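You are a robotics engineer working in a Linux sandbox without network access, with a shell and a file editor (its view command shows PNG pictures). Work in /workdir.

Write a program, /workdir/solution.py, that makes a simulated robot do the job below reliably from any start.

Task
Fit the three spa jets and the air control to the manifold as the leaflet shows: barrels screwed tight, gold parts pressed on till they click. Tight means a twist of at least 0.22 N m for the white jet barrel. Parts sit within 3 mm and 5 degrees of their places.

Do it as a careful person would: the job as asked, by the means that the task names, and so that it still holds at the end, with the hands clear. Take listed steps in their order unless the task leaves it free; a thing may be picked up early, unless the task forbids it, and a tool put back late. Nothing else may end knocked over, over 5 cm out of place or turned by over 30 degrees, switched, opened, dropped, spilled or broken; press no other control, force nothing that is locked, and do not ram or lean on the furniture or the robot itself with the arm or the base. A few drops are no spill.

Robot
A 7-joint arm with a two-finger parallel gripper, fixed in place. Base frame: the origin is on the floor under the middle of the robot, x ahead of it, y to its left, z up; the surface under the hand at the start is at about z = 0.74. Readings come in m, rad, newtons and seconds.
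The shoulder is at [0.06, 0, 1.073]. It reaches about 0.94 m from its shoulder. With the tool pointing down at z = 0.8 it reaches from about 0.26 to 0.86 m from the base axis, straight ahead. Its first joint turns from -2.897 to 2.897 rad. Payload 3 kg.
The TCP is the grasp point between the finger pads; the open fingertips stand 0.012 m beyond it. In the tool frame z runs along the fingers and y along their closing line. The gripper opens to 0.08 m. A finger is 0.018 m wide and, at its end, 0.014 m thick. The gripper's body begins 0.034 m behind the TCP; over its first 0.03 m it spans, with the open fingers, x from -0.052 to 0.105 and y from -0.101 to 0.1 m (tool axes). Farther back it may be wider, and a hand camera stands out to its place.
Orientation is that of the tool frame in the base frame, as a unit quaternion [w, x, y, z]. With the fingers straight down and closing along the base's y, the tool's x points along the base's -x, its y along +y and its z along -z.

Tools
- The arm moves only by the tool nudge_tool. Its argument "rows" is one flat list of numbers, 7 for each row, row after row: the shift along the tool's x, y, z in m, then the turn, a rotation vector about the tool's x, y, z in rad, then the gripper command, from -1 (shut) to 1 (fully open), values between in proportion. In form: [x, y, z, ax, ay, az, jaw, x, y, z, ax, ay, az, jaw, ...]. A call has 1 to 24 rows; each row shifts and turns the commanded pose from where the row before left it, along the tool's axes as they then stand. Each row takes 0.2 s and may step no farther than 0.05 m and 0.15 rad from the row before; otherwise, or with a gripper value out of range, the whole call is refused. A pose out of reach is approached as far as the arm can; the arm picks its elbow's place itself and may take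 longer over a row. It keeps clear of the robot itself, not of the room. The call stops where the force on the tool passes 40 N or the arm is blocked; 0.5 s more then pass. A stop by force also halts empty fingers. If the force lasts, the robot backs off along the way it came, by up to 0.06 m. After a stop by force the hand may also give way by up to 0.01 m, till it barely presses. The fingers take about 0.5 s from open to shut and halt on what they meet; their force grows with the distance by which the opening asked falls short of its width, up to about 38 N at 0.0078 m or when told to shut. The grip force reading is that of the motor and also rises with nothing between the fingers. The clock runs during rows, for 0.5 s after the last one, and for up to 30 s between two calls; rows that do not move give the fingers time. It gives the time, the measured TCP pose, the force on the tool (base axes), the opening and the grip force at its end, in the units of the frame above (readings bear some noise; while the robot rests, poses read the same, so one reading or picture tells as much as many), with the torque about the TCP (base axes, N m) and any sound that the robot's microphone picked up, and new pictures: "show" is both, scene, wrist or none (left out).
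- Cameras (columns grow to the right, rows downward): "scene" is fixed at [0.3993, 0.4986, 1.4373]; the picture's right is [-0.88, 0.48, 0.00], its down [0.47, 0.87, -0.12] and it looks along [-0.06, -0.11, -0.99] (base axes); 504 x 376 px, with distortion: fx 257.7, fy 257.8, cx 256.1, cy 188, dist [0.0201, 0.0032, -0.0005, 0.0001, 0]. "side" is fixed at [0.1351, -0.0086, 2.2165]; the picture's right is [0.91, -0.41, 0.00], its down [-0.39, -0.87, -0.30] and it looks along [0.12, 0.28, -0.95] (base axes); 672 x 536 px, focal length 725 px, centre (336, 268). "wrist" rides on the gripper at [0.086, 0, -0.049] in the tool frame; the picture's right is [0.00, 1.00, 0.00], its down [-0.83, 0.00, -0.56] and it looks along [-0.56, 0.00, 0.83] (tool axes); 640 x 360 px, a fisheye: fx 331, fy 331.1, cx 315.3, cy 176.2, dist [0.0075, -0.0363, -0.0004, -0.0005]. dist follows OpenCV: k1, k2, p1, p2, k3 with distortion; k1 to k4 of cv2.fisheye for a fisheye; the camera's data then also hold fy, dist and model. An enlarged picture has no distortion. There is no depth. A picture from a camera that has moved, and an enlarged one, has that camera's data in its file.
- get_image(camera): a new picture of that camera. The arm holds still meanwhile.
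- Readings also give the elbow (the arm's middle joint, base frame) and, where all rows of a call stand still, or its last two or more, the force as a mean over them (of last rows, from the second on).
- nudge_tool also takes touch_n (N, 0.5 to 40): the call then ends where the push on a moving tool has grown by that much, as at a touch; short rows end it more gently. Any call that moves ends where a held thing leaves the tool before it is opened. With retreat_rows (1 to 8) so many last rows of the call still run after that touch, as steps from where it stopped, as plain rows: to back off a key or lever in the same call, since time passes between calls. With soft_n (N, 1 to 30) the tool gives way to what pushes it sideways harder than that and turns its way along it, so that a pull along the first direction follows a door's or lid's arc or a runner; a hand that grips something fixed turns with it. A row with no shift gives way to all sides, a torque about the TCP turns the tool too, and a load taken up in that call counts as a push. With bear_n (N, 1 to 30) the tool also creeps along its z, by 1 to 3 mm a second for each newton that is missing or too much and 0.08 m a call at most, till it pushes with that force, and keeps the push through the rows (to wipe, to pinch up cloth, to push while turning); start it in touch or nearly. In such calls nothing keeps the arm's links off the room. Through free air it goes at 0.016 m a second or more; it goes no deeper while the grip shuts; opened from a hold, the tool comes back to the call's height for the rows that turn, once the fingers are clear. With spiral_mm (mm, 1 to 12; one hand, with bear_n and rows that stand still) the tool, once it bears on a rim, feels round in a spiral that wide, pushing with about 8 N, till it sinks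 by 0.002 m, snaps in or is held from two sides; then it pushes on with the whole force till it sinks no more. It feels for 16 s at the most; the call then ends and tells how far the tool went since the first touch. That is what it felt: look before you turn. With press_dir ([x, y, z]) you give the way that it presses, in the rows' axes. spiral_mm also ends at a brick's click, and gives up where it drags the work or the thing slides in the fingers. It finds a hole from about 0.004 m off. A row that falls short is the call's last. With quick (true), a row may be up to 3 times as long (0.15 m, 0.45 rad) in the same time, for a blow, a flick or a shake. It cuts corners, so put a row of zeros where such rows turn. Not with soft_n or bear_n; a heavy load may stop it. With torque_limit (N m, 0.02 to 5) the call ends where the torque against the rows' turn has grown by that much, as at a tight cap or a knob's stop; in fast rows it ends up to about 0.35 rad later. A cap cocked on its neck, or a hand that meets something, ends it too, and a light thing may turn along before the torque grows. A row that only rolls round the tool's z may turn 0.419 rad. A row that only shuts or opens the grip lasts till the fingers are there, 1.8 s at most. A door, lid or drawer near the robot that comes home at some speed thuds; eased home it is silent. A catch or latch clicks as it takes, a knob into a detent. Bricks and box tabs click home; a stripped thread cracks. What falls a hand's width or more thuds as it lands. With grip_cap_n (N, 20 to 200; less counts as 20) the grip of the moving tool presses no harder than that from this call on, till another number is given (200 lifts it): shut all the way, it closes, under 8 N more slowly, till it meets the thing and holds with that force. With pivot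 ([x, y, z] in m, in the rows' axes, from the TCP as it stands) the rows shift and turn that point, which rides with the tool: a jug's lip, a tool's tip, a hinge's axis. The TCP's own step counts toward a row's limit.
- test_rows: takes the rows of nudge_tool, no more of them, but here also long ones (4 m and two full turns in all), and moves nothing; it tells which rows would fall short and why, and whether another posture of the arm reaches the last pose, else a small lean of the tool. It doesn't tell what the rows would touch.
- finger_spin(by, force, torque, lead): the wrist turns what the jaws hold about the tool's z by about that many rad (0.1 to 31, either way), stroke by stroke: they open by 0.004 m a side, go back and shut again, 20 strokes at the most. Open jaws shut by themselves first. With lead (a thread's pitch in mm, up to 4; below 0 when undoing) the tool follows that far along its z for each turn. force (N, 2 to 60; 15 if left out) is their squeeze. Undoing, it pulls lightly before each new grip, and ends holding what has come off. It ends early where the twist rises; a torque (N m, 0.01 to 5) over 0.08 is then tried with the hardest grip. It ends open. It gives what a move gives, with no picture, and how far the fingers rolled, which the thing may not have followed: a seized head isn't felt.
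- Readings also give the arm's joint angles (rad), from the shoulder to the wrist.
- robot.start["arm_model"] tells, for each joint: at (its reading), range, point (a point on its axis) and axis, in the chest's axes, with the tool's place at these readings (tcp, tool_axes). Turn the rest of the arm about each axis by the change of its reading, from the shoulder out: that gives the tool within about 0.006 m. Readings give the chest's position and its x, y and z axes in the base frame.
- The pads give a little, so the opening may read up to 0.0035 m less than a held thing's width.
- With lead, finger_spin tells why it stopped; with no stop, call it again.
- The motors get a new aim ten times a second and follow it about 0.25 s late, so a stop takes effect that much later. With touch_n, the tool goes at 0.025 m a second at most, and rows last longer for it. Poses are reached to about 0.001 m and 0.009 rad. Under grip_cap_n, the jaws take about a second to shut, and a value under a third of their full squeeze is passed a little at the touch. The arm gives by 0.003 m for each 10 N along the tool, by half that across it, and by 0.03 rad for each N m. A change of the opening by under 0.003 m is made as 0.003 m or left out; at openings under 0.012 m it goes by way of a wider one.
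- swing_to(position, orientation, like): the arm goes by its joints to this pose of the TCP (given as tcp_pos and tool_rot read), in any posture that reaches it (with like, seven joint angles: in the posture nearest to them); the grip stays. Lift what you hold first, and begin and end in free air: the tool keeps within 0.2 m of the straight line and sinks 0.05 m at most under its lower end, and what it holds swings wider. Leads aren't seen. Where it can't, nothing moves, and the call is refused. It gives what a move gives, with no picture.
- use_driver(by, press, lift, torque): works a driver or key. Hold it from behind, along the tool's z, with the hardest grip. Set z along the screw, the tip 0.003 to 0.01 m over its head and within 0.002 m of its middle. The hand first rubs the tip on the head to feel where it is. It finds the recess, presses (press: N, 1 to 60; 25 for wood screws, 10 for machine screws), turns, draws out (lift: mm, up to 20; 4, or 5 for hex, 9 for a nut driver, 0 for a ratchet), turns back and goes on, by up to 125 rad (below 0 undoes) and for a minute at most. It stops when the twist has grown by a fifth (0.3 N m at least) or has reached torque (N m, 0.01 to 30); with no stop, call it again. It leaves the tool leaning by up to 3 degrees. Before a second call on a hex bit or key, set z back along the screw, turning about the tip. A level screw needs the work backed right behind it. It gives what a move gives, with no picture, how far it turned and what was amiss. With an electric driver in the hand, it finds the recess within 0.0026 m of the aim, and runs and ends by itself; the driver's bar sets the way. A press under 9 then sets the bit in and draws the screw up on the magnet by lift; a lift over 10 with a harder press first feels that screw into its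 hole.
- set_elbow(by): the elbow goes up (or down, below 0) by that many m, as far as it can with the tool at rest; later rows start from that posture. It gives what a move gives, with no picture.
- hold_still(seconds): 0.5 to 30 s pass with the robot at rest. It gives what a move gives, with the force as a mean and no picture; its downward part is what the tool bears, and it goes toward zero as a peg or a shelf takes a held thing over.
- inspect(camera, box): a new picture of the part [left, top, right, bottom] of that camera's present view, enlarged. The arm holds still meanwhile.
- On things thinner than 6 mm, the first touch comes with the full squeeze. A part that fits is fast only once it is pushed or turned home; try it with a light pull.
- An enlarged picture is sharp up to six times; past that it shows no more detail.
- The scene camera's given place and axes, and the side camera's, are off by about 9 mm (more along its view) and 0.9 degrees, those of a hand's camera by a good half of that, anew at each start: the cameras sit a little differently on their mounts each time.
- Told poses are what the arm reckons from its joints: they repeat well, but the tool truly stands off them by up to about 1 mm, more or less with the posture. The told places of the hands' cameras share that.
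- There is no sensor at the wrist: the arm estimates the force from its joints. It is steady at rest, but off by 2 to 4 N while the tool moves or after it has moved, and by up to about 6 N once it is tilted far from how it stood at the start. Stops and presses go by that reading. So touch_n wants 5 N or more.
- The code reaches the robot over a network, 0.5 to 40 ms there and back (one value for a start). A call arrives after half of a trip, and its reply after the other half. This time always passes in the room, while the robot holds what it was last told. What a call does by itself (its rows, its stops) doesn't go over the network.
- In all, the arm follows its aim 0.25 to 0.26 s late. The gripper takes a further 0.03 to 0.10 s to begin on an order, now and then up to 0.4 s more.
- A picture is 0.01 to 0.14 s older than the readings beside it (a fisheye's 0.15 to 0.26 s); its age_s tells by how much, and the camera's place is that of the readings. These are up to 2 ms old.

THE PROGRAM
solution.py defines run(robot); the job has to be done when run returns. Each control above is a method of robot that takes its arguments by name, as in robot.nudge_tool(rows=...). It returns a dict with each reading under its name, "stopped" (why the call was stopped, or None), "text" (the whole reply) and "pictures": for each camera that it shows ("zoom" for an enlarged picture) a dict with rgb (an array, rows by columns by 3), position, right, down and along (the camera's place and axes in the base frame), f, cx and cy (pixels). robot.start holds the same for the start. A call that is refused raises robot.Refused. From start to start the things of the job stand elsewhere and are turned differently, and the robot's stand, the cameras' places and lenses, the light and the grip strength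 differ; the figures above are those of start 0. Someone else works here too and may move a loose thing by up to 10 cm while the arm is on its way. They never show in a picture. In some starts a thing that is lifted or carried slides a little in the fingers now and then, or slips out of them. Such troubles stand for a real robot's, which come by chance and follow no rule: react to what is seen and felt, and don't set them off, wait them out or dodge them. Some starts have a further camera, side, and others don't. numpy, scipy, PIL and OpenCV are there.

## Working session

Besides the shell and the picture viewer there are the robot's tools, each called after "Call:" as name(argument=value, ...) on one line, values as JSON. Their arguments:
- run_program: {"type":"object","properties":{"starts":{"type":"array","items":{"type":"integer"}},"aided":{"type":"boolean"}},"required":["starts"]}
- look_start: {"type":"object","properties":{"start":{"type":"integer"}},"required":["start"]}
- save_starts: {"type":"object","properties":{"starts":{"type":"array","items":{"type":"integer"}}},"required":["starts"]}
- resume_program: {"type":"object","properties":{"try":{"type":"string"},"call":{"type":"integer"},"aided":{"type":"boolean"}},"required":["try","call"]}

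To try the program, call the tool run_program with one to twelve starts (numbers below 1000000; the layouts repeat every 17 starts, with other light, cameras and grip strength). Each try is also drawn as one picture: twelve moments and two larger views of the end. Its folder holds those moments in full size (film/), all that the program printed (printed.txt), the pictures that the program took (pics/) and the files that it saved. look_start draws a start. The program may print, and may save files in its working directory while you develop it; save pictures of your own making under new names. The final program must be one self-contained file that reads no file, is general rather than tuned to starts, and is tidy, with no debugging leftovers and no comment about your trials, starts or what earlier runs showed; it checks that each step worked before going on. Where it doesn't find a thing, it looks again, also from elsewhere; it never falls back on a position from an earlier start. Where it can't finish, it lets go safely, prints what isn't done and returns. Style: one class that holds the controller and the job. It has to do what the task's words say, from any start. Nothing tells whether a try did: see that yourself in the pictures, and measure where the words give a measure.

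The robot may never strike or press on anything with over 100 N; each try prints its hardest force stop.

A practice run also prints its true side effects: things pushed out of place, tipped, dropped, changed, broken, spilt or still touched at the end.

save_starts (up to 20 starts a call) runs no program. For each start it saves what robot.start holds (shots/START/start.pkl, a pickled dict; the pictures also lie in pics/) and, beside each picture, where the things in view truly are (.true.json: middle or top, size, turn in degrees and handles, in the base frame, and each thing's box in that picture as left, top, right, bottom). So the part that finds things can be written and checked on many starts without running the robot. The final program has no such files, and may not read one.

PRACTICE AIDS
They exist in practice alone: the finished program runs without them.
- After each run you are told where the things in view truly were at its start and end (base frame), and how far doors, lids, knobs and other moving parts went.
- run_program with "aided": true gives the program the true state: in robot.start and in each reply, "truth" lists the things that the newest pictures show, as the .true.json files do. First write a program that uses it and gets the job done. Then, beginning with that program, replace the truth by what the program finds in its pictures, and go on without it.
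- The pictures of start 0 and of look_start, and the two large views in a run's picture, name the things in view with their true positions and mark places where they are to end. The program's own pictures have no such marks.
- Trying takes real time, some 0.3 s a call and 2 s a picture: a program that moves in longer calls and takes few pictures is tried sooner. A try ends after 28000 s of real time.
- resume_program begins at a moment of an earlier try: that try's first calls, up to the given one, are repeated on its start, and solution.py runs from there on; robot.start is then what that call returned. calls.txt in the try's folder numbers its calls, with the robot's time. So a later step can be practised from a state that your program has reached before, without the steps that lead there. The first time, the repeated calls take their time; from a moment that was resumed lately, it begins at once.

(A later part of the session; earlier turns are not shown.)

```bash
cd /workdir && sed -n 420,860p dev/sol.py
```

```text
    # ---------------------------------------------------------------- pictures

    def camera(self, picture, mount=None):
        """The place and axes of the camera that took the picture."""
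        if picture.tcp is None:
            return picture.eye, picture.axes
        mount = self.mount if mount is None else mount
        return (picture.tcp + picture.axes @ mount[:3],
                picture.axes @ Rotation.from_rotvec(mount[3:]).as_matrix())

    def project(self, picture, points, mount=None):
        eye, axes = self.camera(picture, mount)
        rays = (points - eye) @ axes
        return picture.centre + picture.f * rays[..., :2] / np.maximum(rays[..., 2:], 1e-3)

    def scale(self, picture, point):
        """Pixels per metre at this point."""
        eye, axes = self.camera(picture)
        return picture.f / ((point - eye) @ axes[:, 2])

    def in_view(self, picture, points, border=2):
        """Which points lie in the picture and clear of the fingers."""
        pixels = self.project(picture, points)
        inside = ((pixels > border) & (pixels < np.array(picture.rgb.shape[1::-1]) - border)).all(-1)
        return inside & ((picture.tcp is None) | (pixels[..., 1] < picture.centre[1] + VIEW_LIMIT * picture.f))

    @staticmethod
    def sample(image, pixels):
        pixels = pixels.astype(np.float32)
        return cv2.remap(image, pixels[..., 0], pixels[..., 1], cv2.INTER_LINEAR,
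                         borderMode=cv2.BORDER_REPLICATE)

    @staticmethod
    def develop(shot, tcp=None):
        """A picture with its camera, its hues and its edge strengths by direction."""
        rgb = shot["rgb"].astype(np.float32)
        soft = cv2.GaussianBlur(np.sqrt(rgb + 8), (0, 0), 1.0)
        grain = max(0.06, 2 * np.median(np.linalg.norm(np.gradient(soft, axis=1), axis=2)))
        dy, dx = np.gradient(cv2.resize(soft, None, fx=0.5, fy=0.5, interpolation=cv2.INTER_AREA), axis=(0, 1))
        full = np.sqrt((dx ** 2 + dy ** 2).sum(2)) + 1e-6
        ridges = [np.minimum(full / (4 * grain), 1)
                  * (np.linalg.norm(dx * np.cos(a) + dy * np.sin(a), axis=2) / full) ** 8
                  for a in np.arange(8) * np.pi / 8]
        red, green, blue = np.log(soft ** 2).transpose(2, 0, 1)
        axes = Rotation.from_matrix(np.array([shot["right"], shot["down"], shot["along"]]).T)
        return Record(rgb=rgb, soft=soft, grain=grain, ridges=np.array(ridges, np.float32),
                      hues=np.dstack([red - green, blue - green, green]), tcp=tcp,
                      eye=np.array(shot["position"]), axes=axes.as_matrix(), f=shot["f"],
                      centre=np.array([shot["cx"], shot["cy"]]))

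    def shoot(self, point=None, half_size=None):
        """An enlarged wrist picture of what lies round a point, or of the whole view."""
        pixel, half = self.lens.centre - [0, 33], 240
        if point is not None:
            ray = self.unit((point - self.pose[:3]) @ self.rot @ self.lens.axes - self.mount[:3])
            pixel = self.lens.centre + self.lens.f * np.arccos(ray[2]) * self.unit(ray[:2])
            distance = np.linalg.norm((point - self.pose[:3]) @ self.rot @ self.lens.axes - self.mount[:3])
            half = self.lens.f * np.arctan2(half_size, distance)
        pixel = np.clip(pixel, 8, np.array(self.lens.size) - 8)
        half = np.minimum(half, np.minimum(pixel, self.lens.size - pixel))
        reply = self.robot.inspect(camera="wrist", box=[int(v) for v in (*pixel - half, *pixel + half)])
        return self.develop(reply["pictures"]["zoom"], self.pose[:3].copy())

    def view_pose(self, point, yaw, pitch, rise, distance):
        """The pose from which the point shows so far above the camera's axis, at this distance."""
        axes = self.orient(yaw, pitch) @ self.lens.axes
        eye = point - distance * (axes @ [0, -np.sin(rise), np.cos(rise)])
        return np.r_[eye - axes @ self.mount[:3], yaw, pitch]

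    def eye(self, pose):
        return pose[:3] + self.orient(*pose[3:]) @ self.lens.axes @ self.mount[:3]

    def screening(self, point, pose, blocks):
        """How far the blocks reach into a beam of sight from the camera at this pose to the point."""
        blocks = blocks[self.gaps(point[None], blocks)[0] > 0]
        line = point + np.linspace(0, 1, 25)[:, None] * (self.eye(pose) - point)
        return 0.02 - np.where(line[:, 2:] < blocks[:, 6], self.gaps(line, blocks), 1).min(initial=0.02)

    @staticmethod
    def cheapest(options, penalty):
        """Of options (cost, choice), the choice whose cost and penalty add up to the least."""
        best, least = None, np.inf
        for cost, choice in sorted(options, key=lambda option: option[0]):
            if cost >= least:
                break
            total = cost + penalty(choice)
            if total < least:
                best, least = choice, total
        return best

    def go_look(self, point, yaw, pitch=0.0, distance=0.2, unlike=None):
        """Moves to a clear, steep view of the point, with the hand turned about as asked."""
        options = []
        for turn, tilt, rise, more in product(np.arange(-6, 7) * np.pi / 6, (pitch, 0, 0.3, 0.6, -0.3),
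                                              (0.38, 0.2, 0.0, -0.12), (0, 0.05)):
            pose = self.view_pose(point, yaw + turn, tilt, rise, distance + more)
            if self.reachable(pose):
                sight = self.unit(self.eye(pose) - point)
                cost = np.arccos(sight[2]) + 0.6 * abs(turn) + 1.5 * abs(tilt - pitch) + 2 * more
                if unlike is None or sight @ unlike < np.cos(0.45):
                    options.append((cost, pose))
        blocks = self.obstacles()

        def penalty(pose):
            roomy = self.clearance(pose, self.opening, blocks) > 0.025
            return 40 * self.screening(point, pose, blocks) if roomy else np.inf

        pose = self.cheapest(options, penalty)
        if pose is None:
            raise Setback("there is no view of the place")
        self.travel(pose)

    # ---------------------------------------------------------------- matching shapes to edges

    def outline(self, shape, eye):
        """Points and tangents of the edges that show to an eye given in the part's own frame."""
        r, z = shape.section.T
        dr, dz = (np.roll(shape.section, -1, 0) - shape.section).T
        away, bearing = np.hypot(*eye[:2]) + 1e-6, np.arctan2(eye[1], eye[0])
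        turn = np.linspace(0, 2 * np.pi, 90, endpoint=False)
        facing = dz[:, None] * (away * np.cos(turn - bearing) - r[:, None]) > (dr * (eye[2] - z))[:, None]
        before = np.roll(facing, 1, 0)
        i, j = np.nonzero(np.where(shape.crease[:, None], facing | before, facing != before) & (r[:, None] > 0))
        c, s = np.cos(turn[j]), np.sin(turn[j])
        points, tangents = [np.c_[r[i] * c, r[i] * s, z[i]]], [np.c_[-s, c, 0 * c]]
        for i in np.nonzero(dz > 0.5 * MM)[0]:
            grazing = (r[i] + dr[i] / dz[i] * (eye[2] - z[i])) / away
            if abs(grazing) < 1:
                count = int(np.hypot(dr[i], dz[i]) / MM) + 1
                share = (np.arange(count)[:, None] + 0.5) / count
                for sign in (-1, 1):
                    outward = self.level(bearing + sign * np.arccos(grazing))
                    side = dr[i] * outward + dz[i] * UP
                    points.append(r[i] * outward + z[i] * UP + share * side)
                    tangents.append(np.tile(self.unit(side), (count, 1)))
        points, tangents = np.vstack(points), np.vstack(tangents)
        march = points[:, None] + self.unit(eye - points)[:, None] * np.arange(0.5, 60, 0.6)[:, None] * MM
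        hidden = shape.solid[np.clip((march[..., 2] * 1e4 + 50.5).astype(int), 0, 699),
                             np.minimum((np.hypot(march[..., 0], march[..., 1]) * 1e4 + 0.5).astype(int), 399)]
        shown = ~hidden.any(1)
        return points[shown], tangents[shown]

    def edges(self, picture, shape, foot, axis):
        """A part's expected edges: their offsets from its foot, their pixels and their normals."""
        frame = self.frame(axis)
        points, tangents = self.outline(shape, frame @ (self.camera(picture)[0] - foot))
        points, tangents = points @ frame, tangents @ frame
        pixels = self.project(picture, foot + points)
        along = self.unit(self.project(picture, foot + points + 1e-4 * tangents) - pixels)
        return points, pixels, along[:, ::-1] * [1, -1]

    def snap(self, picture, pixels, normals, reach):
        """The way along each normal to the nearest clear edge, and how much to trust it."""
        steps = np.arange(-reach - 1.5, reach + 1.6, 0.5)
        strip = self.sample(picture.soft, pixels[:, None] + normals[:, None] * steps[:, None])
        slope = np.linalg.norm(strip[:, 2:] - strip[:, :-2], axis=-1)
        left, mid, right, steps = slope[:, :-2], slope[:, 1:-1], slope[:, 2:], steps[2:-2]
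        peaks = np.where((mid >= left) & (mid > right), np.sqrt(mid) * np.exp(-(steps / reach) ** 2), 0)
        best = np.arange(len(pixels)), peaks.argmax(1)
        left, mid, right = left[best], mid[best], right[best]
        way = steps[best[1]] + 0.25 * np.clip((left - right) / np.minimum(left - 2 * mid + right, -1e-9), -2, 2)
        usable = (peaks[best] > 0) & (pixels.min(1) > 3) & (pixels.max(1) < len(picture.soft) - 4)
        return way, np.clip(mid / picture.grain - 1, 0, 1) * usable

    @staticmethod
    def best_shift(picture, pixels, normals, reach):
        """The shift in pixels that lays these edges best onto the picture's, and its score."""
        reach, size = int(reach / 2) + 1, picture.ridges.shape[1]
        ridges = np.pad(picture.ridges, ((0, 0), (2 * reach,) * 2, (2 * reach,) * 2))
        bins = np.round(np.arctan2(normals[:, 1], normals[:, 0]) / np.pi * 8).astype(int) % 8
        total = np.zeros((2 * reach + 1,) * 2, np.float32)
        for (u, v), direction in zip(np.round((pixels - 0.5) / 2).astype(int) + reach, bins):
            if min(u, v) >= 0 and max(u, v) < size + 2 * reach:
                total += ridges[direction, v:v + 2 * reach + 1, u:u + 2 * reach + 1]
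        row, column = np.unravel_index(total.argmax(), total.shape)
        return 2.0 * (np.array([column, row]) - reach), total.max() / len(pixels)

    def refine(self, pictures, shape, foot, axis, slack, basis):
        """Moves a part onto the pictures' edges; slack is its play along and about the basis."""
        pivot = foot + axis * shape.height / 2
        spread = np.r_[slack, np.full(2 * len(pictures) - 2, 0.5 * MM)]
        scales = [self.scale(picture, pivot) for picture in pictures]

        def state(x):
            x = x * spread
            drifts = np.r_[0, 0, x[6:]].reshape(-1, 2) * np.array(scales)[:, None]
            return Rotation.from_rotvec(basis @ x[3:6]).as_matrix(), pivot + basis @ x[:3], drifts

        def misses(x):
            turn, centre, drifts = state(x)
            return np.concatenate([
                ((self.project(picture, centre + points @ turn.T) + drift - goals) * normals).sum(1)
                / max(1.0, 0.3 * MM * scale)
                for picture, scale, drift, (points, goals, normals) in zip(pictures, scales, drifts, links)])

        x = np.zeros(len(spread))
        for reach in (1.4, 0.8, 0.5):
            turn, centre, drifts = state(x)
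            now = centre + turn @ (foot - pivot)
            links, trust = [], []
            for picture, scale, drift in zip(pictures, scales, drifts):
                points, pixels, normals = self.edges(picture, shape, now, turn @ axis)
                way, weight = self.snap(picture, pixels + drift, normals, max(2.0, reach * MM * scale))
                links.append(((points + now - centre) @ turn, pixels + drift + normals * way[:, None], normals))
                trust.append(weight)
            trust = np.concatenate(trust)
            x = least_squares(lambda x: np.r_[x, 0.5 * trust * np.arcsinh(2 * misses(x))], x, max_nfev=6).x
        turn, centre, _ = state(x)
        return Record(shape=shape, foot=centre + turn @ (foot - pivot), axis=turn @ axis,
                      support=np.mean(trust * (np.abs(misses(x)) < 1)))

    def match(self, pictures, guesses, search, slack, basis=np.eye(3), keep=1):
        """The best supported part among guesses (shape, foot, axis, normal of its plane of drift)."""
        ranked = []
        for shape, foot, axis, normal in guesses:
            centre = foot + axis * shape.height / 2
            planes, offsets, total = [0.01 * normal], [0.0], 0.0
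            for picture in pictures:
                eye, axes = self.camera(picture)
                _, pixels, normals = self.edges(picture, shape, foot, axis)
                shift, score = self.best_shift(picture, pixels, normals, search * self.scale(picture, centre))
                ray = axes @ np.r_[(self.project(picture, centre) + shift - picture.centre) / picture.f, 1]
                across = self.frame(self.unit(ray))[:2]
                planes, offsets, total = planes + list(across), offsets + list(across @ (eye - centre)), total + score
            moved = np.linalg.lstsq(planes, offsets, rcond=None)[0]
            ranked.append((total - 30 * np.linalg.norm(planes @ moved - offsets), shape, foot + moved, axis))
        ranked.sort(key=lambda entry: -entry[0])
        fits = [self.refine(pictures, *entry[1:], slack, basis) for entry in ranked[:keep]]
        return max(fits, key=lambda fit: fit.support)

    # ---------------------------------------------------------------- finding things

    def ground(self, middle, half, cell, height):
        """A square grid of points at this height, rows along y."""
        ticks = np.arange(-half, half, cell)
        return np.stack(np.broadcast_arrays(middle[0] + ticks[None], middle[1] + ticks[:, None], height), -1)

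    def best_place(self, grid, layers, headings, rate):
        """The place and heading that rate best; rate reads the layers by offsets along and ahead."""
        cell, size = grid[0, 1, 0] - grid[0, 0, 0], len(grid)
        pad = int(0.25 / cell)
        layers = [np.pad(layer, pad, mode="edge") for layer in layers]
        best = -np.inf, None, None
        for heading in headings:
            def read(layer, alongs, aheads, heading=heading):
                offsets = [along * self.level(heading) + ahead * self.level(heading + np.pi / 2)
                           for along, ahead in product(alongs, aheads)]
                corners = np.round(np.array(offsets)[:, :2] / cell).astype(int) + pad
                return np.array([layers[layer][j:j + size, i:i + size] for i, j in corners])
            rating = rate(read)
            place = np.unravel_index(rating.argmax(), rating.shape)
            if rating[place] > best[0]:
                best = rating[place], grid[place].copy(), heading
        return best

    def spot_manifold(self, picture):
        """Looks for the white plate with four darker ports in a row; tells how well it matched."""
        grid = self.ground((0.2, 0.0), 0.8, 4 * MM, self.table + PLATE_HEIGHT + 0.006)
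        pale = self.sample(picture.rgb.min(2), self.project(picture, grid)) * self.in_view(picture, grid) + 5
        layers = [np.log(cv2.GaussianBlur(pale, (0, 0), 1)),
                  cv2.erode(np.log(cv2.GaussianBlur(pale, (0, 0), 2)), np.ones((3, 3)))]
        row = (np.arange(4) - 1.5) * PORT_PITCH

        def rate(read):
            plate = read(0, (-0.15, -PORT_PITCH, 0, PORT_PITCH, 0.15), (-0.025, 0.025))
            white = plate.mean(0)
            ports = np.minimum(white - read(1, row, [0]).max(0), 0.6)
            beside = white - np.maximum(read(0, row, [-0.065]).mean(0), read(0, row, [0.065]).mean(0))
            return ports + np.minimum(ports, beside) - 2 * (white - plate.min(0))

        rating, middle, heading = self.best_place(grid, layers, np.radians(np.arange(0, 180, 2)), rate)
        if rating > 0.15:
            middle[2] = self.table + PLATE_HEIGHT
            self.heading = self.azimuth(middle) + (heading - self.azimuth(middle)) % np.pi
            self.ports = middle + np.outer(row, self.level(self.heading))
        return rating

    def calibrate(self, pictures):
        """Solves for the camera's true mount and the ports' places from views of the ports."""
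        shape, given, links = self.shapes["port"], self.mount.copy(), []
        sightings = [(n, port) for n, port in product(range(len(pictures)), range(4))
                     if self.in_view(pictures[n], self.ports[port] + 0.02 * UP, 40)]

        def state(x):
            drifts = x[15:].reshape(-1, 2) * [[picture.f / 0.2] for picture in pictures]
            return x[:6], np.c_[x[6:14].reshape(4, 2), np.full(4, x[14])], drifts

        def misses(x):
            mount, ports, drifts = state(x)
            return [((self.project(pictures[n], ports[port] + points, mount) + drifts[n] - goals) * normals).sum(1)
                    for (n, port), (points, goals, normals) in zip(sightings, links)]

        x = np.r_[given, self.ports[:, :2].ravel(), self.ports[0, 2], np.zeros(2 * len(pictures))]
        for reach in (None, 5, 3, 2):
            drifts, links, trust = state(x)[2], [], []
            for n, port in sightings:
                picture, foot = pictures[n], self.ports[port]
                points, pixels, normals = self.edges(picture, shape, foot, UP)
                if reach is None:
                    shift = self.best_shift(picture, pixels, normals, 0.028 * self.scale(picture, foot))[0]
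                    weight = np.full(len(pixels), 0.2)
                else:
                    way, weight = self.snap(picture, pixels + drifts[n], normals, reach)
                    shift = drifts[n] + normals * way[:, None]
                links.append((points, pixels + shift, normals))
                trust.append(weight)
            weights, sharp = 0.3 * np.concatenate(trust), 4.0 if reach is None else 0.7
            x = least_squares(lambda x: np.r_[(x[:6] - given) / 0.01, x[15:] / (0.3 * MM),
                                              weights * np.arcsinh(np.concatenate(misses(x)) / sharp)],
                              x, x_scale=MM, max_nfev=10).x
            self.mount, self.ports, _ = state(x)
        self.table = self.ports[0, 2] - PLATE_HEIGHT
        row = self.ports[3] - self.ports[0]
        self.heading = self.wrap(np.arctan2(row[1], row[0]), self.heading)
        support = np.median([np.mean(weight * (np.abs(miss) < 1)) for weight, miss in zip(trust, misses(x))])
        spacing = np.linalg.norm(np.diff(self.ports, axis=0), axis=1)
        return support > 0.5 and np.ptp(spacing) < 2 * MM

    def hues_at(self, picture, alongs, aheads, height):
        points = np.array([[self.manifold_point(along, ahead, height) for along in alongs] for ahead in aheads])
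        return self.sample(picture.hues, self.project(picture, points))[self.in_view(picture, points)]

    def learn_hues(self, picture):
        """Takes the hues of the bare table and of white from the manifold's surroundings."""
        beside = self.hues_at(picture, np.linspace(-0.25, 0.25, 50), (-0.11, -0.08, 0.08, 0.11), 0)
        plate = self.hues_at(picture, (-PORT_PITCH, 0, PORT_PITCH), np.linspace(-0.03, 0.03, 9), PLATE_HEIGHT)
        self.table_hue, self.white_hue = np.median(beside, 0), np.median(plate, 0)

    def labels_behind(self, picture):
        """Whether the ports' labels face away from the robot, which puts AIR at the other end."""
        alongs = np.add.outer((np.arange(4) - 1.5) * PORT_PITCH, np.linspace(-0.012, 0.012, 13)).ravel()
        ahead, behind = (self.hues_at(picture, alongs, side * np.linspace(0.032, 0.04, 5), PLATE_HEIGHT)[:, 2]
                         for side in (1, -1))
        return behind.std() > 2 * ahead.std()

    def map_table(self, pictures):
        """Finds the table's outline and the foot of the leaflet; tells whether the leaflet showed."""
        grid = self.ground(self.manifold_point(0), 0.76, 4 * MM, self.table)
        bare = np.zeros(grid.shape[:2], np.float32)
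        seen = np.zeros(grid.shape[:2], bool)
        for picture in pictures:
            hues = self.sample(cv2.GaussianBlur(picture.hues, (0, 0), 1), self.project(picture, grid))
            shown = self.in_view(picture, grid)
            bare[shown & (np.linalg.norm((hues - self.table_hue)[..., :2], axis=-1) < 0.085)] = 1
            seen |= shown
        solid = cv2.morphologyEx(bare.astype(np.uint8), cv2.MORPH_OPEN, np.ones((7, 7), np.uint8))
        _, labels, stats, _ = cv2.connectedComponentsWithStats(solid)
        top = grid[labels == 1 + stats[1:, cv2.CC_STAT_AREA].argmax()]
        self.table_edge = cv2.convexHull(top[:, :2].astype(np.float32))
        front = np.linspace(-0.2, 0.2, 15)

        def rate(read):
            edge = read(0, front, (0.005, 0.015)).mean(0) + read(1, front, (-0.005, -0.03)).mean(0)
            ends = (read(0, (-LEAFLET_HALF - 0.008, LEAFLET_HALF + 0.008), (-0.008, -0.016)).mean(0)
                    + read(1, (-LEAFLET_HALF + 0.006, LEAFLET_HALF - 0.006), (-0.008, -0.016)).mean(0))
            return edge + 0.5 * ends - 2 + 0.5 * read(2, (-0.2, 0.2), (-0.12,)).min(0)

        inside = np.zeros(grid.shape[:2], np.float32)
        cv2.fillConvexPoly(inside, np.round((self.table_edge - grid[0, 0, :2]) / (4 * MM)).astype(np.int32), 1)
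        layers = [cv2.GaussianBlur(layer, (0, 0), 0.8) for layer in (bare, seen * (1 - bare) * inside, inside)]
        rating, foot, heading = self.best_place(grid, layers, self.heading + np.radians(np.arange(-45, 46)), rate)
        if rating > 0.5:
            self.leaflet = foot, heading
        return rating > 0.5

    def inside_table(self, point):
        """How far inside the table's edge the point lies."""
        return cv2.pointPolygonTest(self.table_edge, (float(point[0]), float(point[1])), True)

    def shade(self, grid, eye, blocks, margin, lowest=None):
        """The cells of a level grid that these blocks, grown by the margin, hide from the eye."""
        mask = np.zeros(grid.shape[:2], np.uint8)
        cell, height = grid[0, 1, 0] - grid[0, 0, 0], grid[0, 0, 2]
        for x, y, heading, length, width, rounding, top in blocks:
            corners = []
            for angle in (np.arange(12) + 0.5) * np.pi / 6:
                c, s = np.cos(angle), np.sin(angle)
                along, ahead = np.sign(c) * length + c * (rounding + margin), np.sign(s) * width + s * (rounding + margin)
                corner = [x, y, 0] + along * self.level(heading) + ahead * self.level(heading + np.pi / 2)
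                for z in (self.table if lowest is None else lowest, min(top, eye[2] - 0.02)):
                    corners.append((eye + (corner - eye) * (eye[2] - height) / (eye[2] - z) - grid[0, 0])[:2] / cell)
            cv2.fillConvexPoly(mask, cv2.convexHull(np.round(corners).astype(np.int32)), 1)
        return mask > 0

    @staticmethod
    def disc(cells):
        return cv2.getStructuringElement(cv2.MORPH_ELLIPSE, (2 * int(cells) + 1,) * 2)

    def tints(self, hues):
        """Which of these hues are of which colour."""
        red, blue, light = np.moveaxis(hues - self.white_hue, -1, 0)
        return {"blue": (blue > 0.25) & (red < -0.15), "red": (red > 0.55) & (blue > -0.3),
                "gold": (blue < -0.5) & (red < -0.45 * blue), "black": light < -0.9}

    def blobs(self, picture):
        """Patches of the parts' colours, seen from above, and the cells that were seen well."""
        eye, cell, plate = self.camera(picture)[0], 1.5 * MM, self.ports[0, 2]
        drop = eye[2] - self.table - 0.02
        grid = self.ground(eye, 1.1 * drop, cell, self.table + 0.02)
        blur = max(0.5, 0.4 * cell * picture.f / drop)
        hues = self.sample(cv2.GaussianBlur(picture.hues, (0, 0), blur), self.project(picture, grid))
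        red, blue, light = (hues - self.white_hue).transpose(2, 0, 1)

        def grown(mask, by):
            return cv2.dilate(mask.astype(np.uint8), self.disc(by / cell)) > 0

        on_table = np.zeros(grid.shape[:2], np.uint8)
        edge = eye[:2] + (self.table_edge - eye[:2]) * drop / (drop + 0.02)
        cv2.fillConvexPoly(on_table, np.round((edge - grid[0, 0, :2]) / cell).astype(np.int32), 1)
        shown = self.in_view(picture, grid)
        usable = (shown & (on_table > 0) & ~self.shade(grid, eye, self.leaflet_blocks(), 0.008)
                  & ~self.shade(grid, eye, self.stack_blocks(), 0.005, plate))
        manifold = self.shade(grid, eye, self.manifold_blocks(), 0.005)
        clean = (*self.manifold_point(0, -0.006)[:2], self.heading, PLATE_HALF[0] - 0.008, 0.032, 0, plate)
        on_plate = self.shade(grid, eye, [clean], 0, plate)
        masks = self.tints(hues)
        brown = (red > 0.12) & (blue < -0.12) & ~masks["red"] & ~grown(masks["gold"], 0.004)
        turn = np.arange(16) * np.pi / 8
        ring = [np.sort([np.roll(light, np.round(radius / cell * np.array([np.sin(a), np.cos(a)])).astype(int), (0, 1))
                         for a in turn], 0) for radius in (0.009, 0.019, 0.028)]
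        darkness = np.minimum(ring[0][8], ring[2][8]) - ring[1][12]
        masks["black"] = grown((darkness > 0.3) & (ring[1][12] < -0.9), 0.006)
        taken = grown(masks["blue"] | masks["red"] | masks["gold"] | brown, 0.007) | grown(masks["black"], 0.024)
        contrast = cv2.morphologyEx(light, cv2.MORPH_GRADIENT, self.disc(2))
        foreign = np.linalg.norm((hues - self.table_hue)[..., :2], axis=-1) > 0.075
        masks["pale"] = foreign & (contrast > 0.3) & ~taken & (on_plate | ~manifold) & ~grown(on_table == 0, 0.008)
        masks["brown"] = brown
        whole = ~grown(~shown, 0.003)
        steep = np.linalg.norm(grid[..., :2] - eye[:2], axis=-1) < 0.9 * drop
        found = []
        for colour, mask in masks.items():
            mask = cv2.morphologyEx((mask & usable).astype(np.uint8), cv2.MORPH_CLOSE, self.disc(4))
            for contour in cv2.findContours(mask, cv2.RETR_EXTERNAL, cv2.CHAIN_APPROX_NONE)[0]:
                (u, v), sides, angle = cv2.minAreaRect(contour)
                place = int(round(v)), int(round(u))
                if (cv2.contourArea(contour) * cell ** 2 > 50e-6 and steep[place]
                        and whole[contour[:, 0, 1], contour[:, 0, 0]].all()):
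                    found.append(Record(colour=colour, point=grid[place], length=max(sides) * cell,
                                        breadth=min(sides) * cell, on_plate=on_plate[place],
                                        heading=np.radians(angle + 90 * (sides[0] < sides[1]))))
```

```bash
cd /workdir && sed -n 860,1500p dev/sol.py
```

```text
                                        heading=np.radians(angle + 90 * (sides[0] < sides[1]))))
        clear = ~grown(~(usable & (on_plate | ~manifold)), 0.02) & ~grown(~shown, 0.045) & steep
        return found, grid, clear

    def find_again(self, thing, picture):
        """A known part as it shows in a new picture, near its place and in the same attitude."""
        return self.match([picture], [(thing.shape, thing.foot, thing.axis, UP)], 0.006, UPRIGHT)

    def note_things(self, picture):
        """Brings the list of loose parts, and the gasket strip's place, up to date with a picture."""
        blobs, grid, clear = self.blobs(picture)
        eye, found = self.camera(picture)[0], []
        for blob in blobs:
            if blob.colour == "brown" and 0.2 < blob.length < 0.25 and blob.breadth < 0.085:
                self.strip = eye + (blob.point - eye) * (eye[2] - self.table - 0.008) / (eye[2] - blob.point[2]), blob.heading
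        for blob in blobs:
            shapes = [self.shapes[kind] for kind in PARTS if PARTS[kind][0] == blob.colour]
            if not shapes or blob.length > 0.12:
                continue
            floor = self.ports[0, 2] if blob.on_plate else self.table
            if blob.colour == "black" and self.strip is not None:
                floor += PEG_HEIGHT * (np.linalg.norm((self.pegs() - blob.point)[:, :2], axis=1).min() < 0.025)
            guesses = []
            for shape in shapes:
                centre = eye + (blob.point - eye) * (eye[2] - floor - shape.height / 2) / (eye[2] - blob.point[2])
                guesses.append((shape, centre - UP * shape.height / 2, UP, UP))
            thing = self.match([picture], guesses, 0.018, UPRIGHT, keep=2)
            thing.sure = thing.support > SURE
            if not thing.sure:
                thing.shape, thing.foot = min(guesses, key=lambda guess: abs(2.1 * guess[0].radius - blob.length))[:2]
            found.append(thing)
        kept = []
        for thing in self.things:
            centre = self.middle(thing)
            spot = eye + (centre - eye) * (eye[2] - grid[0, 0, 2]) / (eye[2] - centre[2])
            column, row = np.round((spot - grid[0, 0])[:2] / (1.5 * MM)).astype(int)
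            twins = [new for new in found if np.linalg.norm((self.middle(new) - centre)[:2]) < 0.022]
            in_sight = min(row, column) >= 0 and max(row, column) < len(grid) and clear[row, column]
            if any(new.sure for new in twins):
                continue
            if thing.sure and (not in_sight or self.find_again(thing, picture).support > SURE):
                found = [new for new in found if all(new is not twin for twin in twins)]
                kept.append(thing)
            elif not twins and not in_sight:
                kept.append(thing)
        for thing in sorted(found, key=lambda new: -new.support):
            if all(np.linalg.norm((self.middle(thing) - self.middle(other))[:2])
                   > max(0.022, other.sure * (other.shape.radius + 0.007)) for other in kept):
                kept.append(thing)
        self.things = kept

    # ---------------------------------------------------------------- the survey

    def overview(self, point, yaw):
        """A wide picture from high over a point of the table."""
        pose = self.within_reach(self.view_pose(np.r_[point[:2], self.table], yaw, 0.36, 0.237, 0.43))
        self.travel(pose)
        return self.shoot()

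    def find_manifold(self):
        """Looks where the fixed cameras suggest, then all round; gives a picture of the manifold."""
        places = []
        for name, shot in self.robot.start["pictures"].items():
            if name != "wrist" and self.spot_manifold(self.develop(shot)) > 0.15:
                places.append((self.manifold_point(0.04), self.heading))
        for azimuth in (0.6, 0.0, -0.6, 1.2, -1.2, 0.3, -0.3, 0.9, -0.9):
            places.append((SHOULDER + 0.52 * self.level(azimuth), azimuth + np.pi / 2))
        for point, yaw in places:
            picture = self.overview(point, yaw)
            rating = self.spot_manifold(picture)
            if rating > 0.15 and np.linalg.norm((self.manifold_point(0.04) - point)[:2]) > 0.05:
                picture = self.overview(self.manifold_point(0.04), self.heading)
                rating = self.spot_manifold(picture)
            if rating > 0.5:
                return picture
        raise Unfinished("the manifold wasn't found")

    def measure_ports(self, overview):
        """Calibrates the camera on the ports; each port ends placed as seen in the fitting posture."""
        views = [(along, 0, 0, 0.25, 0.15) for along in (np.arange(4) - 1.5) * PORT_PITCH]
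        views += [(0.041, -1.57, -0.45, 0, 0.2), (0.041, -3.0, 0, 0.25, 0.15), (-0.041, -3.0, 0.55, 0.05, 0.19)]
        pictures = []
        for along, turn, *attitude in views:
            point = self.manifold_point(along, 0, PLATE_HEIGHT + 0.013)
            pose = self.view_pose(point, self.heading + turn, *attitude)
            if not turn or self.reachable(pose) and self.clearance(pose, self.opening, self.obstacles()) > 0.03:
                self.travel(pose)
                pictures.append(self.shoot(point, 0.48 * attitude[-1]))
        if not self.calibrate([overview] + pictures):
            raise Setback("the ports didn't show clearly")
        for port, picture in zip(self.ports, pictures):
            port[:2] = self.refine([picture], self.shapes["port"], port, UP, UPRIGHT, np.eye(3)).foot[:2]
        return pictures[:4]

    def survey(self):
        self.set_opening(0.0)
        for _ in range(3):
            try:
                pictures = [self.find_manifold()]
                pictures += [self.overview(self.manifold_point(along), self.heading) for along in (0.38, -0.3)]
                self.learn_hues(pictures[0])
                self.map_table(pictures)
                close_ups = self.measure_ports(pictures[0])
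                break
            except (Setback, self.robot.Refused) as setback:
                print(f"Looking for the manifold again: {setback}.")
        else:
            raise Unfinished("the manifold's ports couldn't be measured")
        self.learn_hues(pictures[0])
        self.map_table(pictures)
        if self.labels_behind(close_ups[1]):
            self.ports = self.ports[::-1]
        for picture in pictures:
            self.note_things(picture)

    # ---------------------------------------------------------------- looking for parts

    def missing(self):
        return [step for step in STEPS if step not in self.fitted]

    def candidates(self, kind):
        colour = self.shapes[kind].colour
        return [thing for thing in self.things
                if thing.shape.kind == kind or not thing.sure and thing.shape.colour == colour]

    def all_seen(self, kind):
        return len(self.candidates(kind)) >= sum(wanted == kind for wanted, _ in self.missing())

    def forget(self, thing):
        self.things = [other for other in self.things if other is not thing]

    def nearest_first(self, points):
        return sorted(points, key=lambda point: np.linalg.norm((point - self.focus)[:2]))

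    def search(self, kind):
        """Looks the table over anew, then the manifold's sides and ports, till no such part is missed."""
        for place in self.nearest_first(self.manifold_point(along, ahead) for along, ahead in product(
                (0.04, -0.22, 0.3, -0.48, 0.56), (0, 0.14, -0.12))):
            if self.all_seen(kind):
                return
            self.note_things(self.overview(place, self.heading))
        for place in self.nearest_first(self.manifold_point(along, ahead) for along, ahead in product(
                (-0.2, -0.07, 0.07, 0.2), (0.09, -0.09))):
            if self.candidates(kind):
                return
            self.go_look(place, self.heading)
            self.note_things(self.shoot())
        if not self.candidates(kind) and not any(self.look_on_stack(kind, port) for port in range(4)):
            raise Unfinished(f"no {kind} was found")

    def look_on_stack(self, kind, port):
        """Looks for a loose part perched on a port; tells whether there is one."""
        shape = self.shapes[kind]
        centre = self.ports[port] + UP * (self.stack_top(port) + shape.height / 4)
        self.go_look(centre, self.heading)
        thing = self.study(centre, [shape])[0]
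        if thing.support < SURE or (kind, port) in self.fitted and self.is_home(thing, port):
            return False
        self.things = [other for other in self.things
                       if np.linalg.norm(self.middle(other) - self.middle(thing)) > 0.02] + [thing]
        return True

    def find_astray(self, kind, port):
        """Looks for a part that slipped or didn't go home; tells whether it sits right on its port."""
        self.focus, self.astray = self.astray, None
        self.upset.add(kind)
        ways = np.linalg.norm((self.ports - self.focus)[:, :2], axis=1)
        if ways[port] < 0.06 and self.shapes[kind].colour != "gold":
            seen = self.see_on_port(kind, port, -np.pi / 2, 0.07)
            if seen.support > SEATED and self.is_home(seen, port, THREAD_TRAVEL * (kind == "barrel")):
                return True
        over_plate = self.gaps(self.focus[None], np.array(self.manifold_blocks()[:1]))[0, 0] <= 0
        self.go_look(np.r_[self.focus[:2], self.table + PLATE_HEIGHT * over_plate], self.heading, distance=0.26)
        self.note_things(self.shoot())
        for near in np.argsort(ways)[:2]:
            if ways[near] < 0.08 and not self.all_seen(kind):
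                self.look_on_stack(kind, near)
        return False

    def study(self, centre, shapes):
        """Works out from two views what lies round a point, and how; gives it and the last picture."""
        pictures = [self.shoot(centre, 0.055)]
        self.go_look(centre, self.pose[3], unlike=self.unit(self.eye(self.pose) - centre))
        pictures.append(self.shoot(centre, 0.055))
        fits = []
        for leaning in (False, True):
            guesses = []
            for shape in shapes:
                for tilt in np.arange(0.2, 3.1, 0.3) if leaning else self.rest_tilts(shape):
                    for heading in np.arange(24 if 0.03 < tilt < 3.11 else 1) * np.pi / 12:
                        axis = np.cos(tilt) * UP + np.sin(tilt) * self.level(heading)
                        guesses.append((shape, centre - axis * shape.height / 2, axis, UP))
            fits.append(self.match(pictures, guesses, 0.025, LOOSE, keep=6))
            if fits[-1].support > 0.7:
                break
        thing = max(fits, key=lambda fit: fit.support)
        thing.sure = True
        if thing.shape.kind == "gasket" and thing.axis[2] < 0:
            thing.foot, thing.axis = thing.foot + thing.axis * thing.shape.height, -thing.axis
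        if thing.axis[2] > 0.997:
            thing.foot, thing.axis = self.middle(thing) - UP * thing.shape.height / 2, UP
        return thing, pictures[1]

    def examine(self, thing):
        """Looks at a thing from close by; gives it as it stands now, with the picture that shows it."""
        kind, colour, centre = thing.shape.kind, thing.shape.colour, self.middle(thing)
        grasp = self.plan_grasp(thing, self.heading)
        self.go_look(centre, *((self.heading, 0.0) if grasp is None else grasp.pose[3:]))
        picture = self.shoot()
        self.note_things(picture)
        alike = [other for other in self.things
                 if other.shape.colour == colour and np.linalg.norm((self.middle(other) - centre)[:2]) < 0.04]
        if not alike:
            self.note_things(self.overview(centre, self.heading))
            raise Setback(f"the {kind} is no longer where it was")
        found = min(alike, key=lambda other: np.linalg.norm(self.middle(other) - centre))
        if found is thing or not found.sure or found.shape.kind in self.upset:
            kinds = {wanted for wanted, _ in self.missing() if self.shapes[wanted].colour == colour}
            seen, picture = self.study(self.middle(found), [self.shapes[name] for name in sorted(kinds)])
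            self.forget(found)
            if seen.support < 0.42 or any(self.is_home(seen, port) for name, port in self.fitted
                                          if name == seen.shape.kind):
                raise Setback(f"what looked like a loose {kind} isn't one")
            self.things.append(seen)
            found = seen
        return found, picture

    # ---------------------------------------------------------------- picking up and setting down

    def on_peg(self, thing):
        return (thing.shape.kind == "gasket" and self.strip is not None
                and np.linalg.norm((self.pegs() - thing.foot) / [0.03, 0.03, 0.007], axis=1).min() < 1)

    def pegs(self):
        """Where the gaskets' feet lie on the strip."""
        middle, heading = self.strip
        return np.r_[middle[:2], self.table + PEG_HEIGHT] + np.outer((-1, 0, 1), PEG_PITCH * self.level(heading))

    @staticmethod
    def upright_pitch(axis):
        """The pitch that stands a held part upright, given its axis in the tool's frame."""
        return np.arctan2(axis[0], -axis[2])

    def grasp_pose(self, thing, yaw, pitch, by_wall):
        """The pose and the width at which the fingers take a thing: by its wall, along its axis or across."""
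        shape, (_, across, along) = thing.shape, self.orient(yaw, pitch).T
        lean = np.arccos(np.clip(-along @ thing.axis, -1, 1))
        if by_wall:
            tip, width = thing.foot - WALL_OFFSET * across, WALL_WIDTH
        elif thing.axis[2] > 0.9:
            tip = thing.foot + thing.axis * (shape.grip - 0.012 + 0.009 * np.sin(lean))
            width = shape.width
        else:
            tip, width = thing.foot + thing.axis * shape.waist + 0.008 * along, 2 * shape.radius
        floor = self.ports[0, 2] if self.middle(thing)[2] > self.ports[0, 2] else self.table
        return self.over(floor, np.r_[tip - 0.012 * along, yaw, pitch]), width

    def grasp_ways(self, thing, near):
        """The ways (yaw, pitch, by its wall) in which a thing might be taken."""
        round_about = near + np.arange(-36, 37) * np.pi / 18
        if thing.axis[2] > 0.995:
            ways = product(round_about, (0, 0.12, -0.12, 0.25, -0.25, 0.38, -0.38, 0.5, -0.5, 0.62, 0.74, 0.86), [False])
            if thing.shape.kind == "gasket" and not self.on_peg(thing):
                return [*ways, *product(round_about, [0.0], [True])]
            return ways
        across = np.arctan2(thing.axis[1], thing.axis[0]) + np.arange(-2, 3) * np.pi
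        return product(round_about if thing.axis[2] < -0.995 else across, np.arange(-0.5, 1.01, 0.1), [False])

    def plan_grasp(self, thing, near):
        """The best clear grasp, with a yaw near the given one if nothing speaks against it."""
        top = thing.foot[2] + self.underside(thing.shape, -thing.axis)
        on_peg, options = self.on_peg(thing), []
< truncated lines 273-333 >
...grasp.above + pose - grasp.pose
        self.move(above, pose, touch_n=12)
        if np.linalg.norm(self.pose[:3] - pose[:3]) > 0.002 or not self.move(pose, speed=0.02):
            self.move(above, speed=0.05)
            raise Setback(f"the fingers met something on their way to the {shape.kind}")
        self.set_opening(0)
        squashed = shape.kind == "gasket" and not grasp.by_wall
        if not (GASKET_SQUASHED if squashed else grasp.width) - 0.005 < self.width < grasp.width + 0.0015:
            self.set_opening(grasp.opening)
            self.move(above, speed=0.05)
            self.upset.add(shape.kind)
            raise Setback(f"the fingers missed the {shape.kind}")
        self.forget(thing)
        foot = (thing.foot - self.pose[:3]) @ self.rot * [1, 0, 1] + [0, WALL_OFFSET * grasp.by_wall, 0]
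        self.held = Record(shape=shape, foot=foot, axis=self.unit(thing.axis @ self.rot * [1, 0, 1]),
                           width=grasp.width, squashed=squashed)
        if self.on_peg(thing):
            self.peel(thing, pose)

    def peel(self, thing, pose):
        """Lifts a gasket with one side first, as it squashes in the grip and would pinch its peg."""
        middle, heading = self.strip
        inward = self.level(heading) * np.sign((middle - thing.foot) @ self.level(heading))
        up, tip = UP @ self.rot, 0.145 * np.cross(UP, inward) @ self.rot
        for steps in ([(4, 1), (6, 0), (6, 0), (0, -1)], [(0, 1), (2, 1), (4, 0), (0, -1), (0, -1)]):
            self.send([[*up * lift * MM, *tip * turn, -1] for lift, turn in steps] + self.still(3))
            self.aim = self.pose[:3], self.rot
            if self.width < GASKET_SQUASHED + 0.003:
                self.held.foot -= 0.005 * up
                return
        self.move(self.raised(pose, 0.003), touch_n=8, speed=0.012)
        self.release()
        thing.sure = False
        self.things.append(thing)
        raise Setback("the gasket clung to its peg")

    def check_hold(self):
        """Looks at the part in the fingers and notes how it sits there now; tells whether it showed clearly."""
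        held, shape = self.held, self.held.shape
        picture = self.shoot(self.pose[:3] + self.rot @ self.middle(held), 0.05)
        for turns, shifts in ((np.arange(-2, 3) * 0.12, [0]), (np.arange(-10, 11) * 0.15, (-0.006, 0, 0.006))):
            guesses = []
            for turn, shift in product(turns, shifts):
                rot = self.rot @ Rotation.from_rotvec([0, turn, 0]).as_matrix()
                guesses.append((shape, self.pose[:3] + rot @ held.foot + shift * self.rot[:, 0], rot @ held.axis,
                                self.rot[:, 0]))
            seen = self.match([picture], guesses, 0.015, IN_HAND, self.rot, keep=2 * len(shifts))
            if seen.support > SEATED:
                held.foot, held.axis = (seen.foot - self.pose[:3]) @ self.rot, seen.axis @ self.rot
                return True
        self.upset.add(shape.kind)
        return False

    def release(self):
        """Opens the fingers just enough and backs out along them."""
        shape, width, self.held = self.held.shape, self.held.width, None
        self.set_opening(width + 0.009)
        self.move(self.pose - np.r_[self.rot[:, 2] * min(shape.height, 0.03), 0, 0], speed=0.06)

    def standing_pose(self, spot, yaw, pitch):
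        """The pose that rests the held part on the table with its middle over a spot."""
        rot, held = self.orient(yaw, pitch), self.held
        height = self.table + self.underside(held.shape, rot @ held.axis) - (rot @ held.foot)[2]
        return self.over(self.table, np.r_[spot[:2] - (rot @ self.middle(held))[:2], height, yaw, pitch])

    def free_place(self):
        """A free, handy spot of the table, with the yaw and pitch that stand the held part most upright."""
        held, blocks = self.held, self.obstacles()
        spots = self.ground(self.manifold_point(0), 0.6, 0.03, self.table).reshape(-1, 3)
        room = self.gaps(spots, blocks).min(1) - held.shape.radius
        steepest = np.clip(self.upright_pitch(held.axis), SETTING_PITCH[0] - 0.15, SETTING_PITCH[1] + 0.15)

        def body_clear(pitch):
            pose = self.standing_pose(spots[0], 0, pitch)
            return pose[2] + (self.body @ self.orient(0, pitch)[2]).min() > self.table + 0.006

        pitch = next(filter(body_clear, np.linspace(steepest, 0, 40)), 0.0)
        options = []
        for spot, free in zip(spots, room):
            if free > 0.035 and self.inside_table(spot) > 0.07 and 0.36 < np.hypot(*(spot - SHOULDER)[:2]) < 0.74:
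                for turn in np.arange(-12, 13) * np.pi / 6:
                    cost = 4 * np.linalg.norm((spot - self.pose[:3])[:2]) + 0.25 * abs(turn) + 20 * max(0.06 - free, 0)
                    options.append((cost, (spot, self.pose[3] + turn, pitch)))

        def penalty(place):
            pose = self.standing_pose(*place)
            clear = self.reachable(pose) and self.clearance(pose, held.width + 0.012, blocks) > 0.015
            return 0 if clear else np.inf

        place = self.cheapest(options, penalty)
        if place is None:
            raise Setback(f"there is no free spot for the {held.shape.kind}")
        return place

    def set_down(self):
        """Stands the held part on the table, to be taken anew."""
        held, known = self.held, False
        for _ in range(2):
            place, before = self.free_place(), held.axis
            self.travel(self.raised(self.standing_pose(*place), 0.025))
            known = held.squashed or self.check_hold()
            if before @ held.axis > 0.99:
                break
        pose = self.standing_pose(*place)
        if known:
            self.move(self.raised(pose, 0.005), speed=0.06)
        self.move(pose if held.squashed else self.raised(pose, -MM), speed=0.012, touch_n=8)
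        thing = Record(shape=held.shape, foot=self.pose[:3] + self.rot @ held.foot, axis=self.rot @ held.axis, sure=False)
        self.things.append(thing)
        self.focus = self.middle(thing)
        self.release()

    # ---------------------------------------------------------------- fitting

    def stack(self, port):
        """The port and what is fitted to it, as (shape, the foot's height over the plate)."""
        shapes = [self.shapes[kind] for kind, place in self.fitted if place == port]
        return [(self.shapes["port"], 0.0)] + [(shape, shape.seat) for shape in shapes]

    def stack_top(self, port):
        return max(seat + shape.height for shape, seat in self.stack(port))

    def holding_pose(self, port, height, yaw):
        """The pose that holds the part upright over the port, its foot so high over the plate."""
        pitch = self.upright_pitch(self.held.axis)
        pose = np.r_[self.ports[port] + height * UP - self.orient(yaw, pitch) @ self.held.foot, yaw, pitch]
        under_fingers = [seat + shape.height for shape, seat in self.stack(port) if 2 * shape.radius > self.width - 0.002]
        return self.over(self.ports[port, 2] + max(under_fingers, default=0), pose)

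    def fitting_yaw(self, port):
        """The yaw at which the part, as it is held, can be put on the port, if there is one."""
        held, blocks = self.held, self.obstacles()
        blocks = blocks[self.gaps(self.ports[[port]], blocks)[0] > 0]
        lowest = self.stack_top(port) + 0.003 if held.shape.kind == "gasket" else held.shape.seat + 0.0015
        for turn in (0, -np.pi, -np.pi / 2, -np.pi / 4, -3 * np.pi / 4):
            pose = self.holding_pose(port, held.shape.seat, self.heading + turn)
            foot = pose[:3] + self.orient(*pose[3:]) @ held.foot - self.ports[port]
            if (not held.squashed and abs(pose[4]) < FITTING_LEAN and foot[2] < lowest and self.reachable(pose)
                    and self.clearance(pose, held.width + 0.009, blocks) > 0.004):
                return pose[3]
        return None

    def carry(self, port):
        """Brings the held part to just over the port, upright and on its axis."""
        kind, yaw = self.held.shape.kind, self.fitting_yaw(port)
        for _ in range(3):
            if yaw is None:
                break
            planned = self.holding_pose(port, self.stack_top(port) + 0.012, yaw)
            self.travel(planned)
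            yaw = self.fitting_yaw(port) if self.check_hold() else None
            if yaw == planned[3]:
                hover = self.holding_pose(port, self.stack_top(port) + 0.008, yaw)
                if abs(hover[4] - planned[4]) < 0.06 and self.move(hover, speed=0.05):
                    return yaw
        self.set_down()
        raise Setback(f"the {kind} had shifted in the fingers")

    def insert(self, port, yaw):
        """Lowers the held part as far as it goes without pressing or screwing."""
        shape = self.held.shape
        goal = self.holding_pose(port, shape.seat + THREAD_TRAVEL * (shape.kind == "barrel"), yaw)
        if shape.kind == "gasket":
            self.move(self.raised(goal, -MM), speed=0.012, touch_n=6)
            return
        for force, feel_round in ((10, False), (17, False), (12, True)):
            if feel_round:
                self.send(self.still(4), bear_n=12, spiral_mm=4, press_dir=(-UP @ self.rot).tolist())
                self.aim = self.pose[:3], self.rot
                goal[:2] = self.pose[:2]
            self.move(self.raised(goal, -0.0015), speed=0.016, touch_n=force)
            if self.pose[2] - goal[2] < (0.004 if shape.colour == "gold" else 0.003):
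                return
        raise Setback(f"the {shape.kind} didn't go in")

    def press_home(self):
        """Presses a gold part on till it clicks; where no click is heard, a light pull has to find it fast."""
        for force in (22, 30, 36):
            if not self.clicked():
                self.move(self.raised(self.pose, -0.0003 * force - 0.004), speed=0.015, touch_n=force)
        if not self.clicked():
            self.move(self.raised(self.pose, 0.002), speed=0.012)
            pulled = self.raised(self.pose, 0.008)
            self.move(pulled, speed=0.012, touch_n=8)
            if pulled[2] - self.pose[2] < 0.003:
                raise Setback(f"the {self.held.shape.kind} didn't click")

    def clicked(self):
        return "snap" in self.heard or "click" in self.heard

    def screw_tight(self, port, height):
        """Screws down the barrel whose foot is so high over the plate, till the twist is tight."""
        shape = self.shapes["barrel"]
        self.opening = shape.width + 0.009
        pose = np.r_[self.ports[port] + UP * (height + shape.grip), self.heading, 0]
        self.travel(self.raised(pose, 0.035))
        self.move(pose, touch_n=12)
        tight = abs(self.pose[2] - pose[2]) < 0.002 and any(self.spin() for _ in range(3))
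        self.move(self.raised(self.pose, 0.04), speed=0.06)
        return tight

    def spin(self):
        """Turns the barrel on by about two turns; tells whether the twist got tight."""
        reply = self.take_reading(self.robot.finger_spin(by=12, force=15, torque=TIGHT, lead=THREAD_PITCH))
        self.aim, self.opening = (self.pose[:3], self.rot), self.width
        return "torque asked" in (reply["stopped"] or "")

    def see_on_port(self, kind, port, turn=0.0, height=0.04):
        """Looks at the port from beside and above; gives the part as it shows there."""
        shape = self.make_shape(kind)
        home = self.ports[port] + shape.seat * UP
        layers = self.stack(port) + [(shape, shape.seat)]
        shape.solid = self.raster([(layer.kind, seat - shape.seat) for layer, seat in layers])
        top = max(self.stack_top(port), shape.seat + shape.height)
        pose = np.r_[self.ports[port] + UP * (top + height), self.heading + turn, 0]
        self.travel(self.raised(pose, max(self.safe_height(pose, self.obstacles(), 0.01) - pose[2], 0)))
        picture = self.shoot(home + UP * shape.height / 2, 0.045)
        return self.match([picture], [(shape, home, UP, self.level(pose[3]))], 0.014, ON_PORT)

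    def is_home(self, thing, port, play=0.0):
        """Whether a part is upright on the port, at its own height or by the play above it."""
        off = thing.foot - self.ports[port] - thing.shape.seat * UP
        return thing.axis[2] > np.cos(0.07) and np.hypot(*off[:2]) < 0.002 and -0.002 < off[2] < 0.0025 + play

    def fit(self, kind, port):
        """One attempt at a step, from whatever state the last one left."""
        shape = self.shapes[kind]
        if self.astray is None or not self.find_astray(kind, port):
            if self.held is None:
                self.pick(kind, port)
            yaw = self.carry(port)
            self.heard = ""
            self.insert(port, yaw)
            if shape.colour == "gold":
                self.press_home()
            self.release()
        if shape.colour != "gold":
            self.astray = self.ports[port] + self.stack_top(port) * UP
            seen = self.see_on_port(kind, port)
            if kind == "barrel" and seen.support > SEATED and self.is_home(seen, port, THREAD_TRAVEL):
                if not self.screw_tight(port, seen.foot[2] - self.ports[port, 2] - MM):
                    raise Setback("the barrel didn't get tight")
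                seen = self.see_on_port(kind, port)
            if seen.support < SEATED or not self.is_home(seen, port):
                raise Setback(f"the {kind} doesn't sit right")
            self.astray = None

    def do_step(self, kind, port):
        self.focus, self.snags = self.ports[port], []
        for attempt in range(ATTEMPTS):
            try:
                if self.held is not None and attempt % 3 == 2:
                    self.set_down()
                self.fit(kind, port)
                self.fitted.append((kind, port))
                return
            except (Setback, self.robot.Refused) as setback:
                print(f"The {kind} for port {port + 1}: {setback}.")
        raise Unfinished(f"the {kind} couldn't be fitted")

    def withdraw(self):
        """Sets down what is still held and lifts the hand clear."""
        for _ in range(2):
            try:
                if self.held is not None:
                    self.set_down()
                self.travel(self.within_reach(np.r_[self.pose[:2], max(self.pose[2], self.table + 0.3), self.pose[3], 0]))
                return
            except (Setback, self.robot.Refused) as setback:
                print(f"Clearing the hand: {setback}.")
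        self.held = None
        self.set_opening(0.08)

    def run(self):
        try:
            self.survey()
            for kind, port in STEPS:
                self.do_step(kind, port)
            print("All parts are fitted.")
        except Unfinished as reason:
            left = ", ".join(f"the {kind} on port {port + 1}" for kind, port in self.missing())
            print(f"Stopping, as {reason}. Not done: {left}.")
        self.withdraw()


def run(robot):
    SpaJetFitter(robot).run()
```

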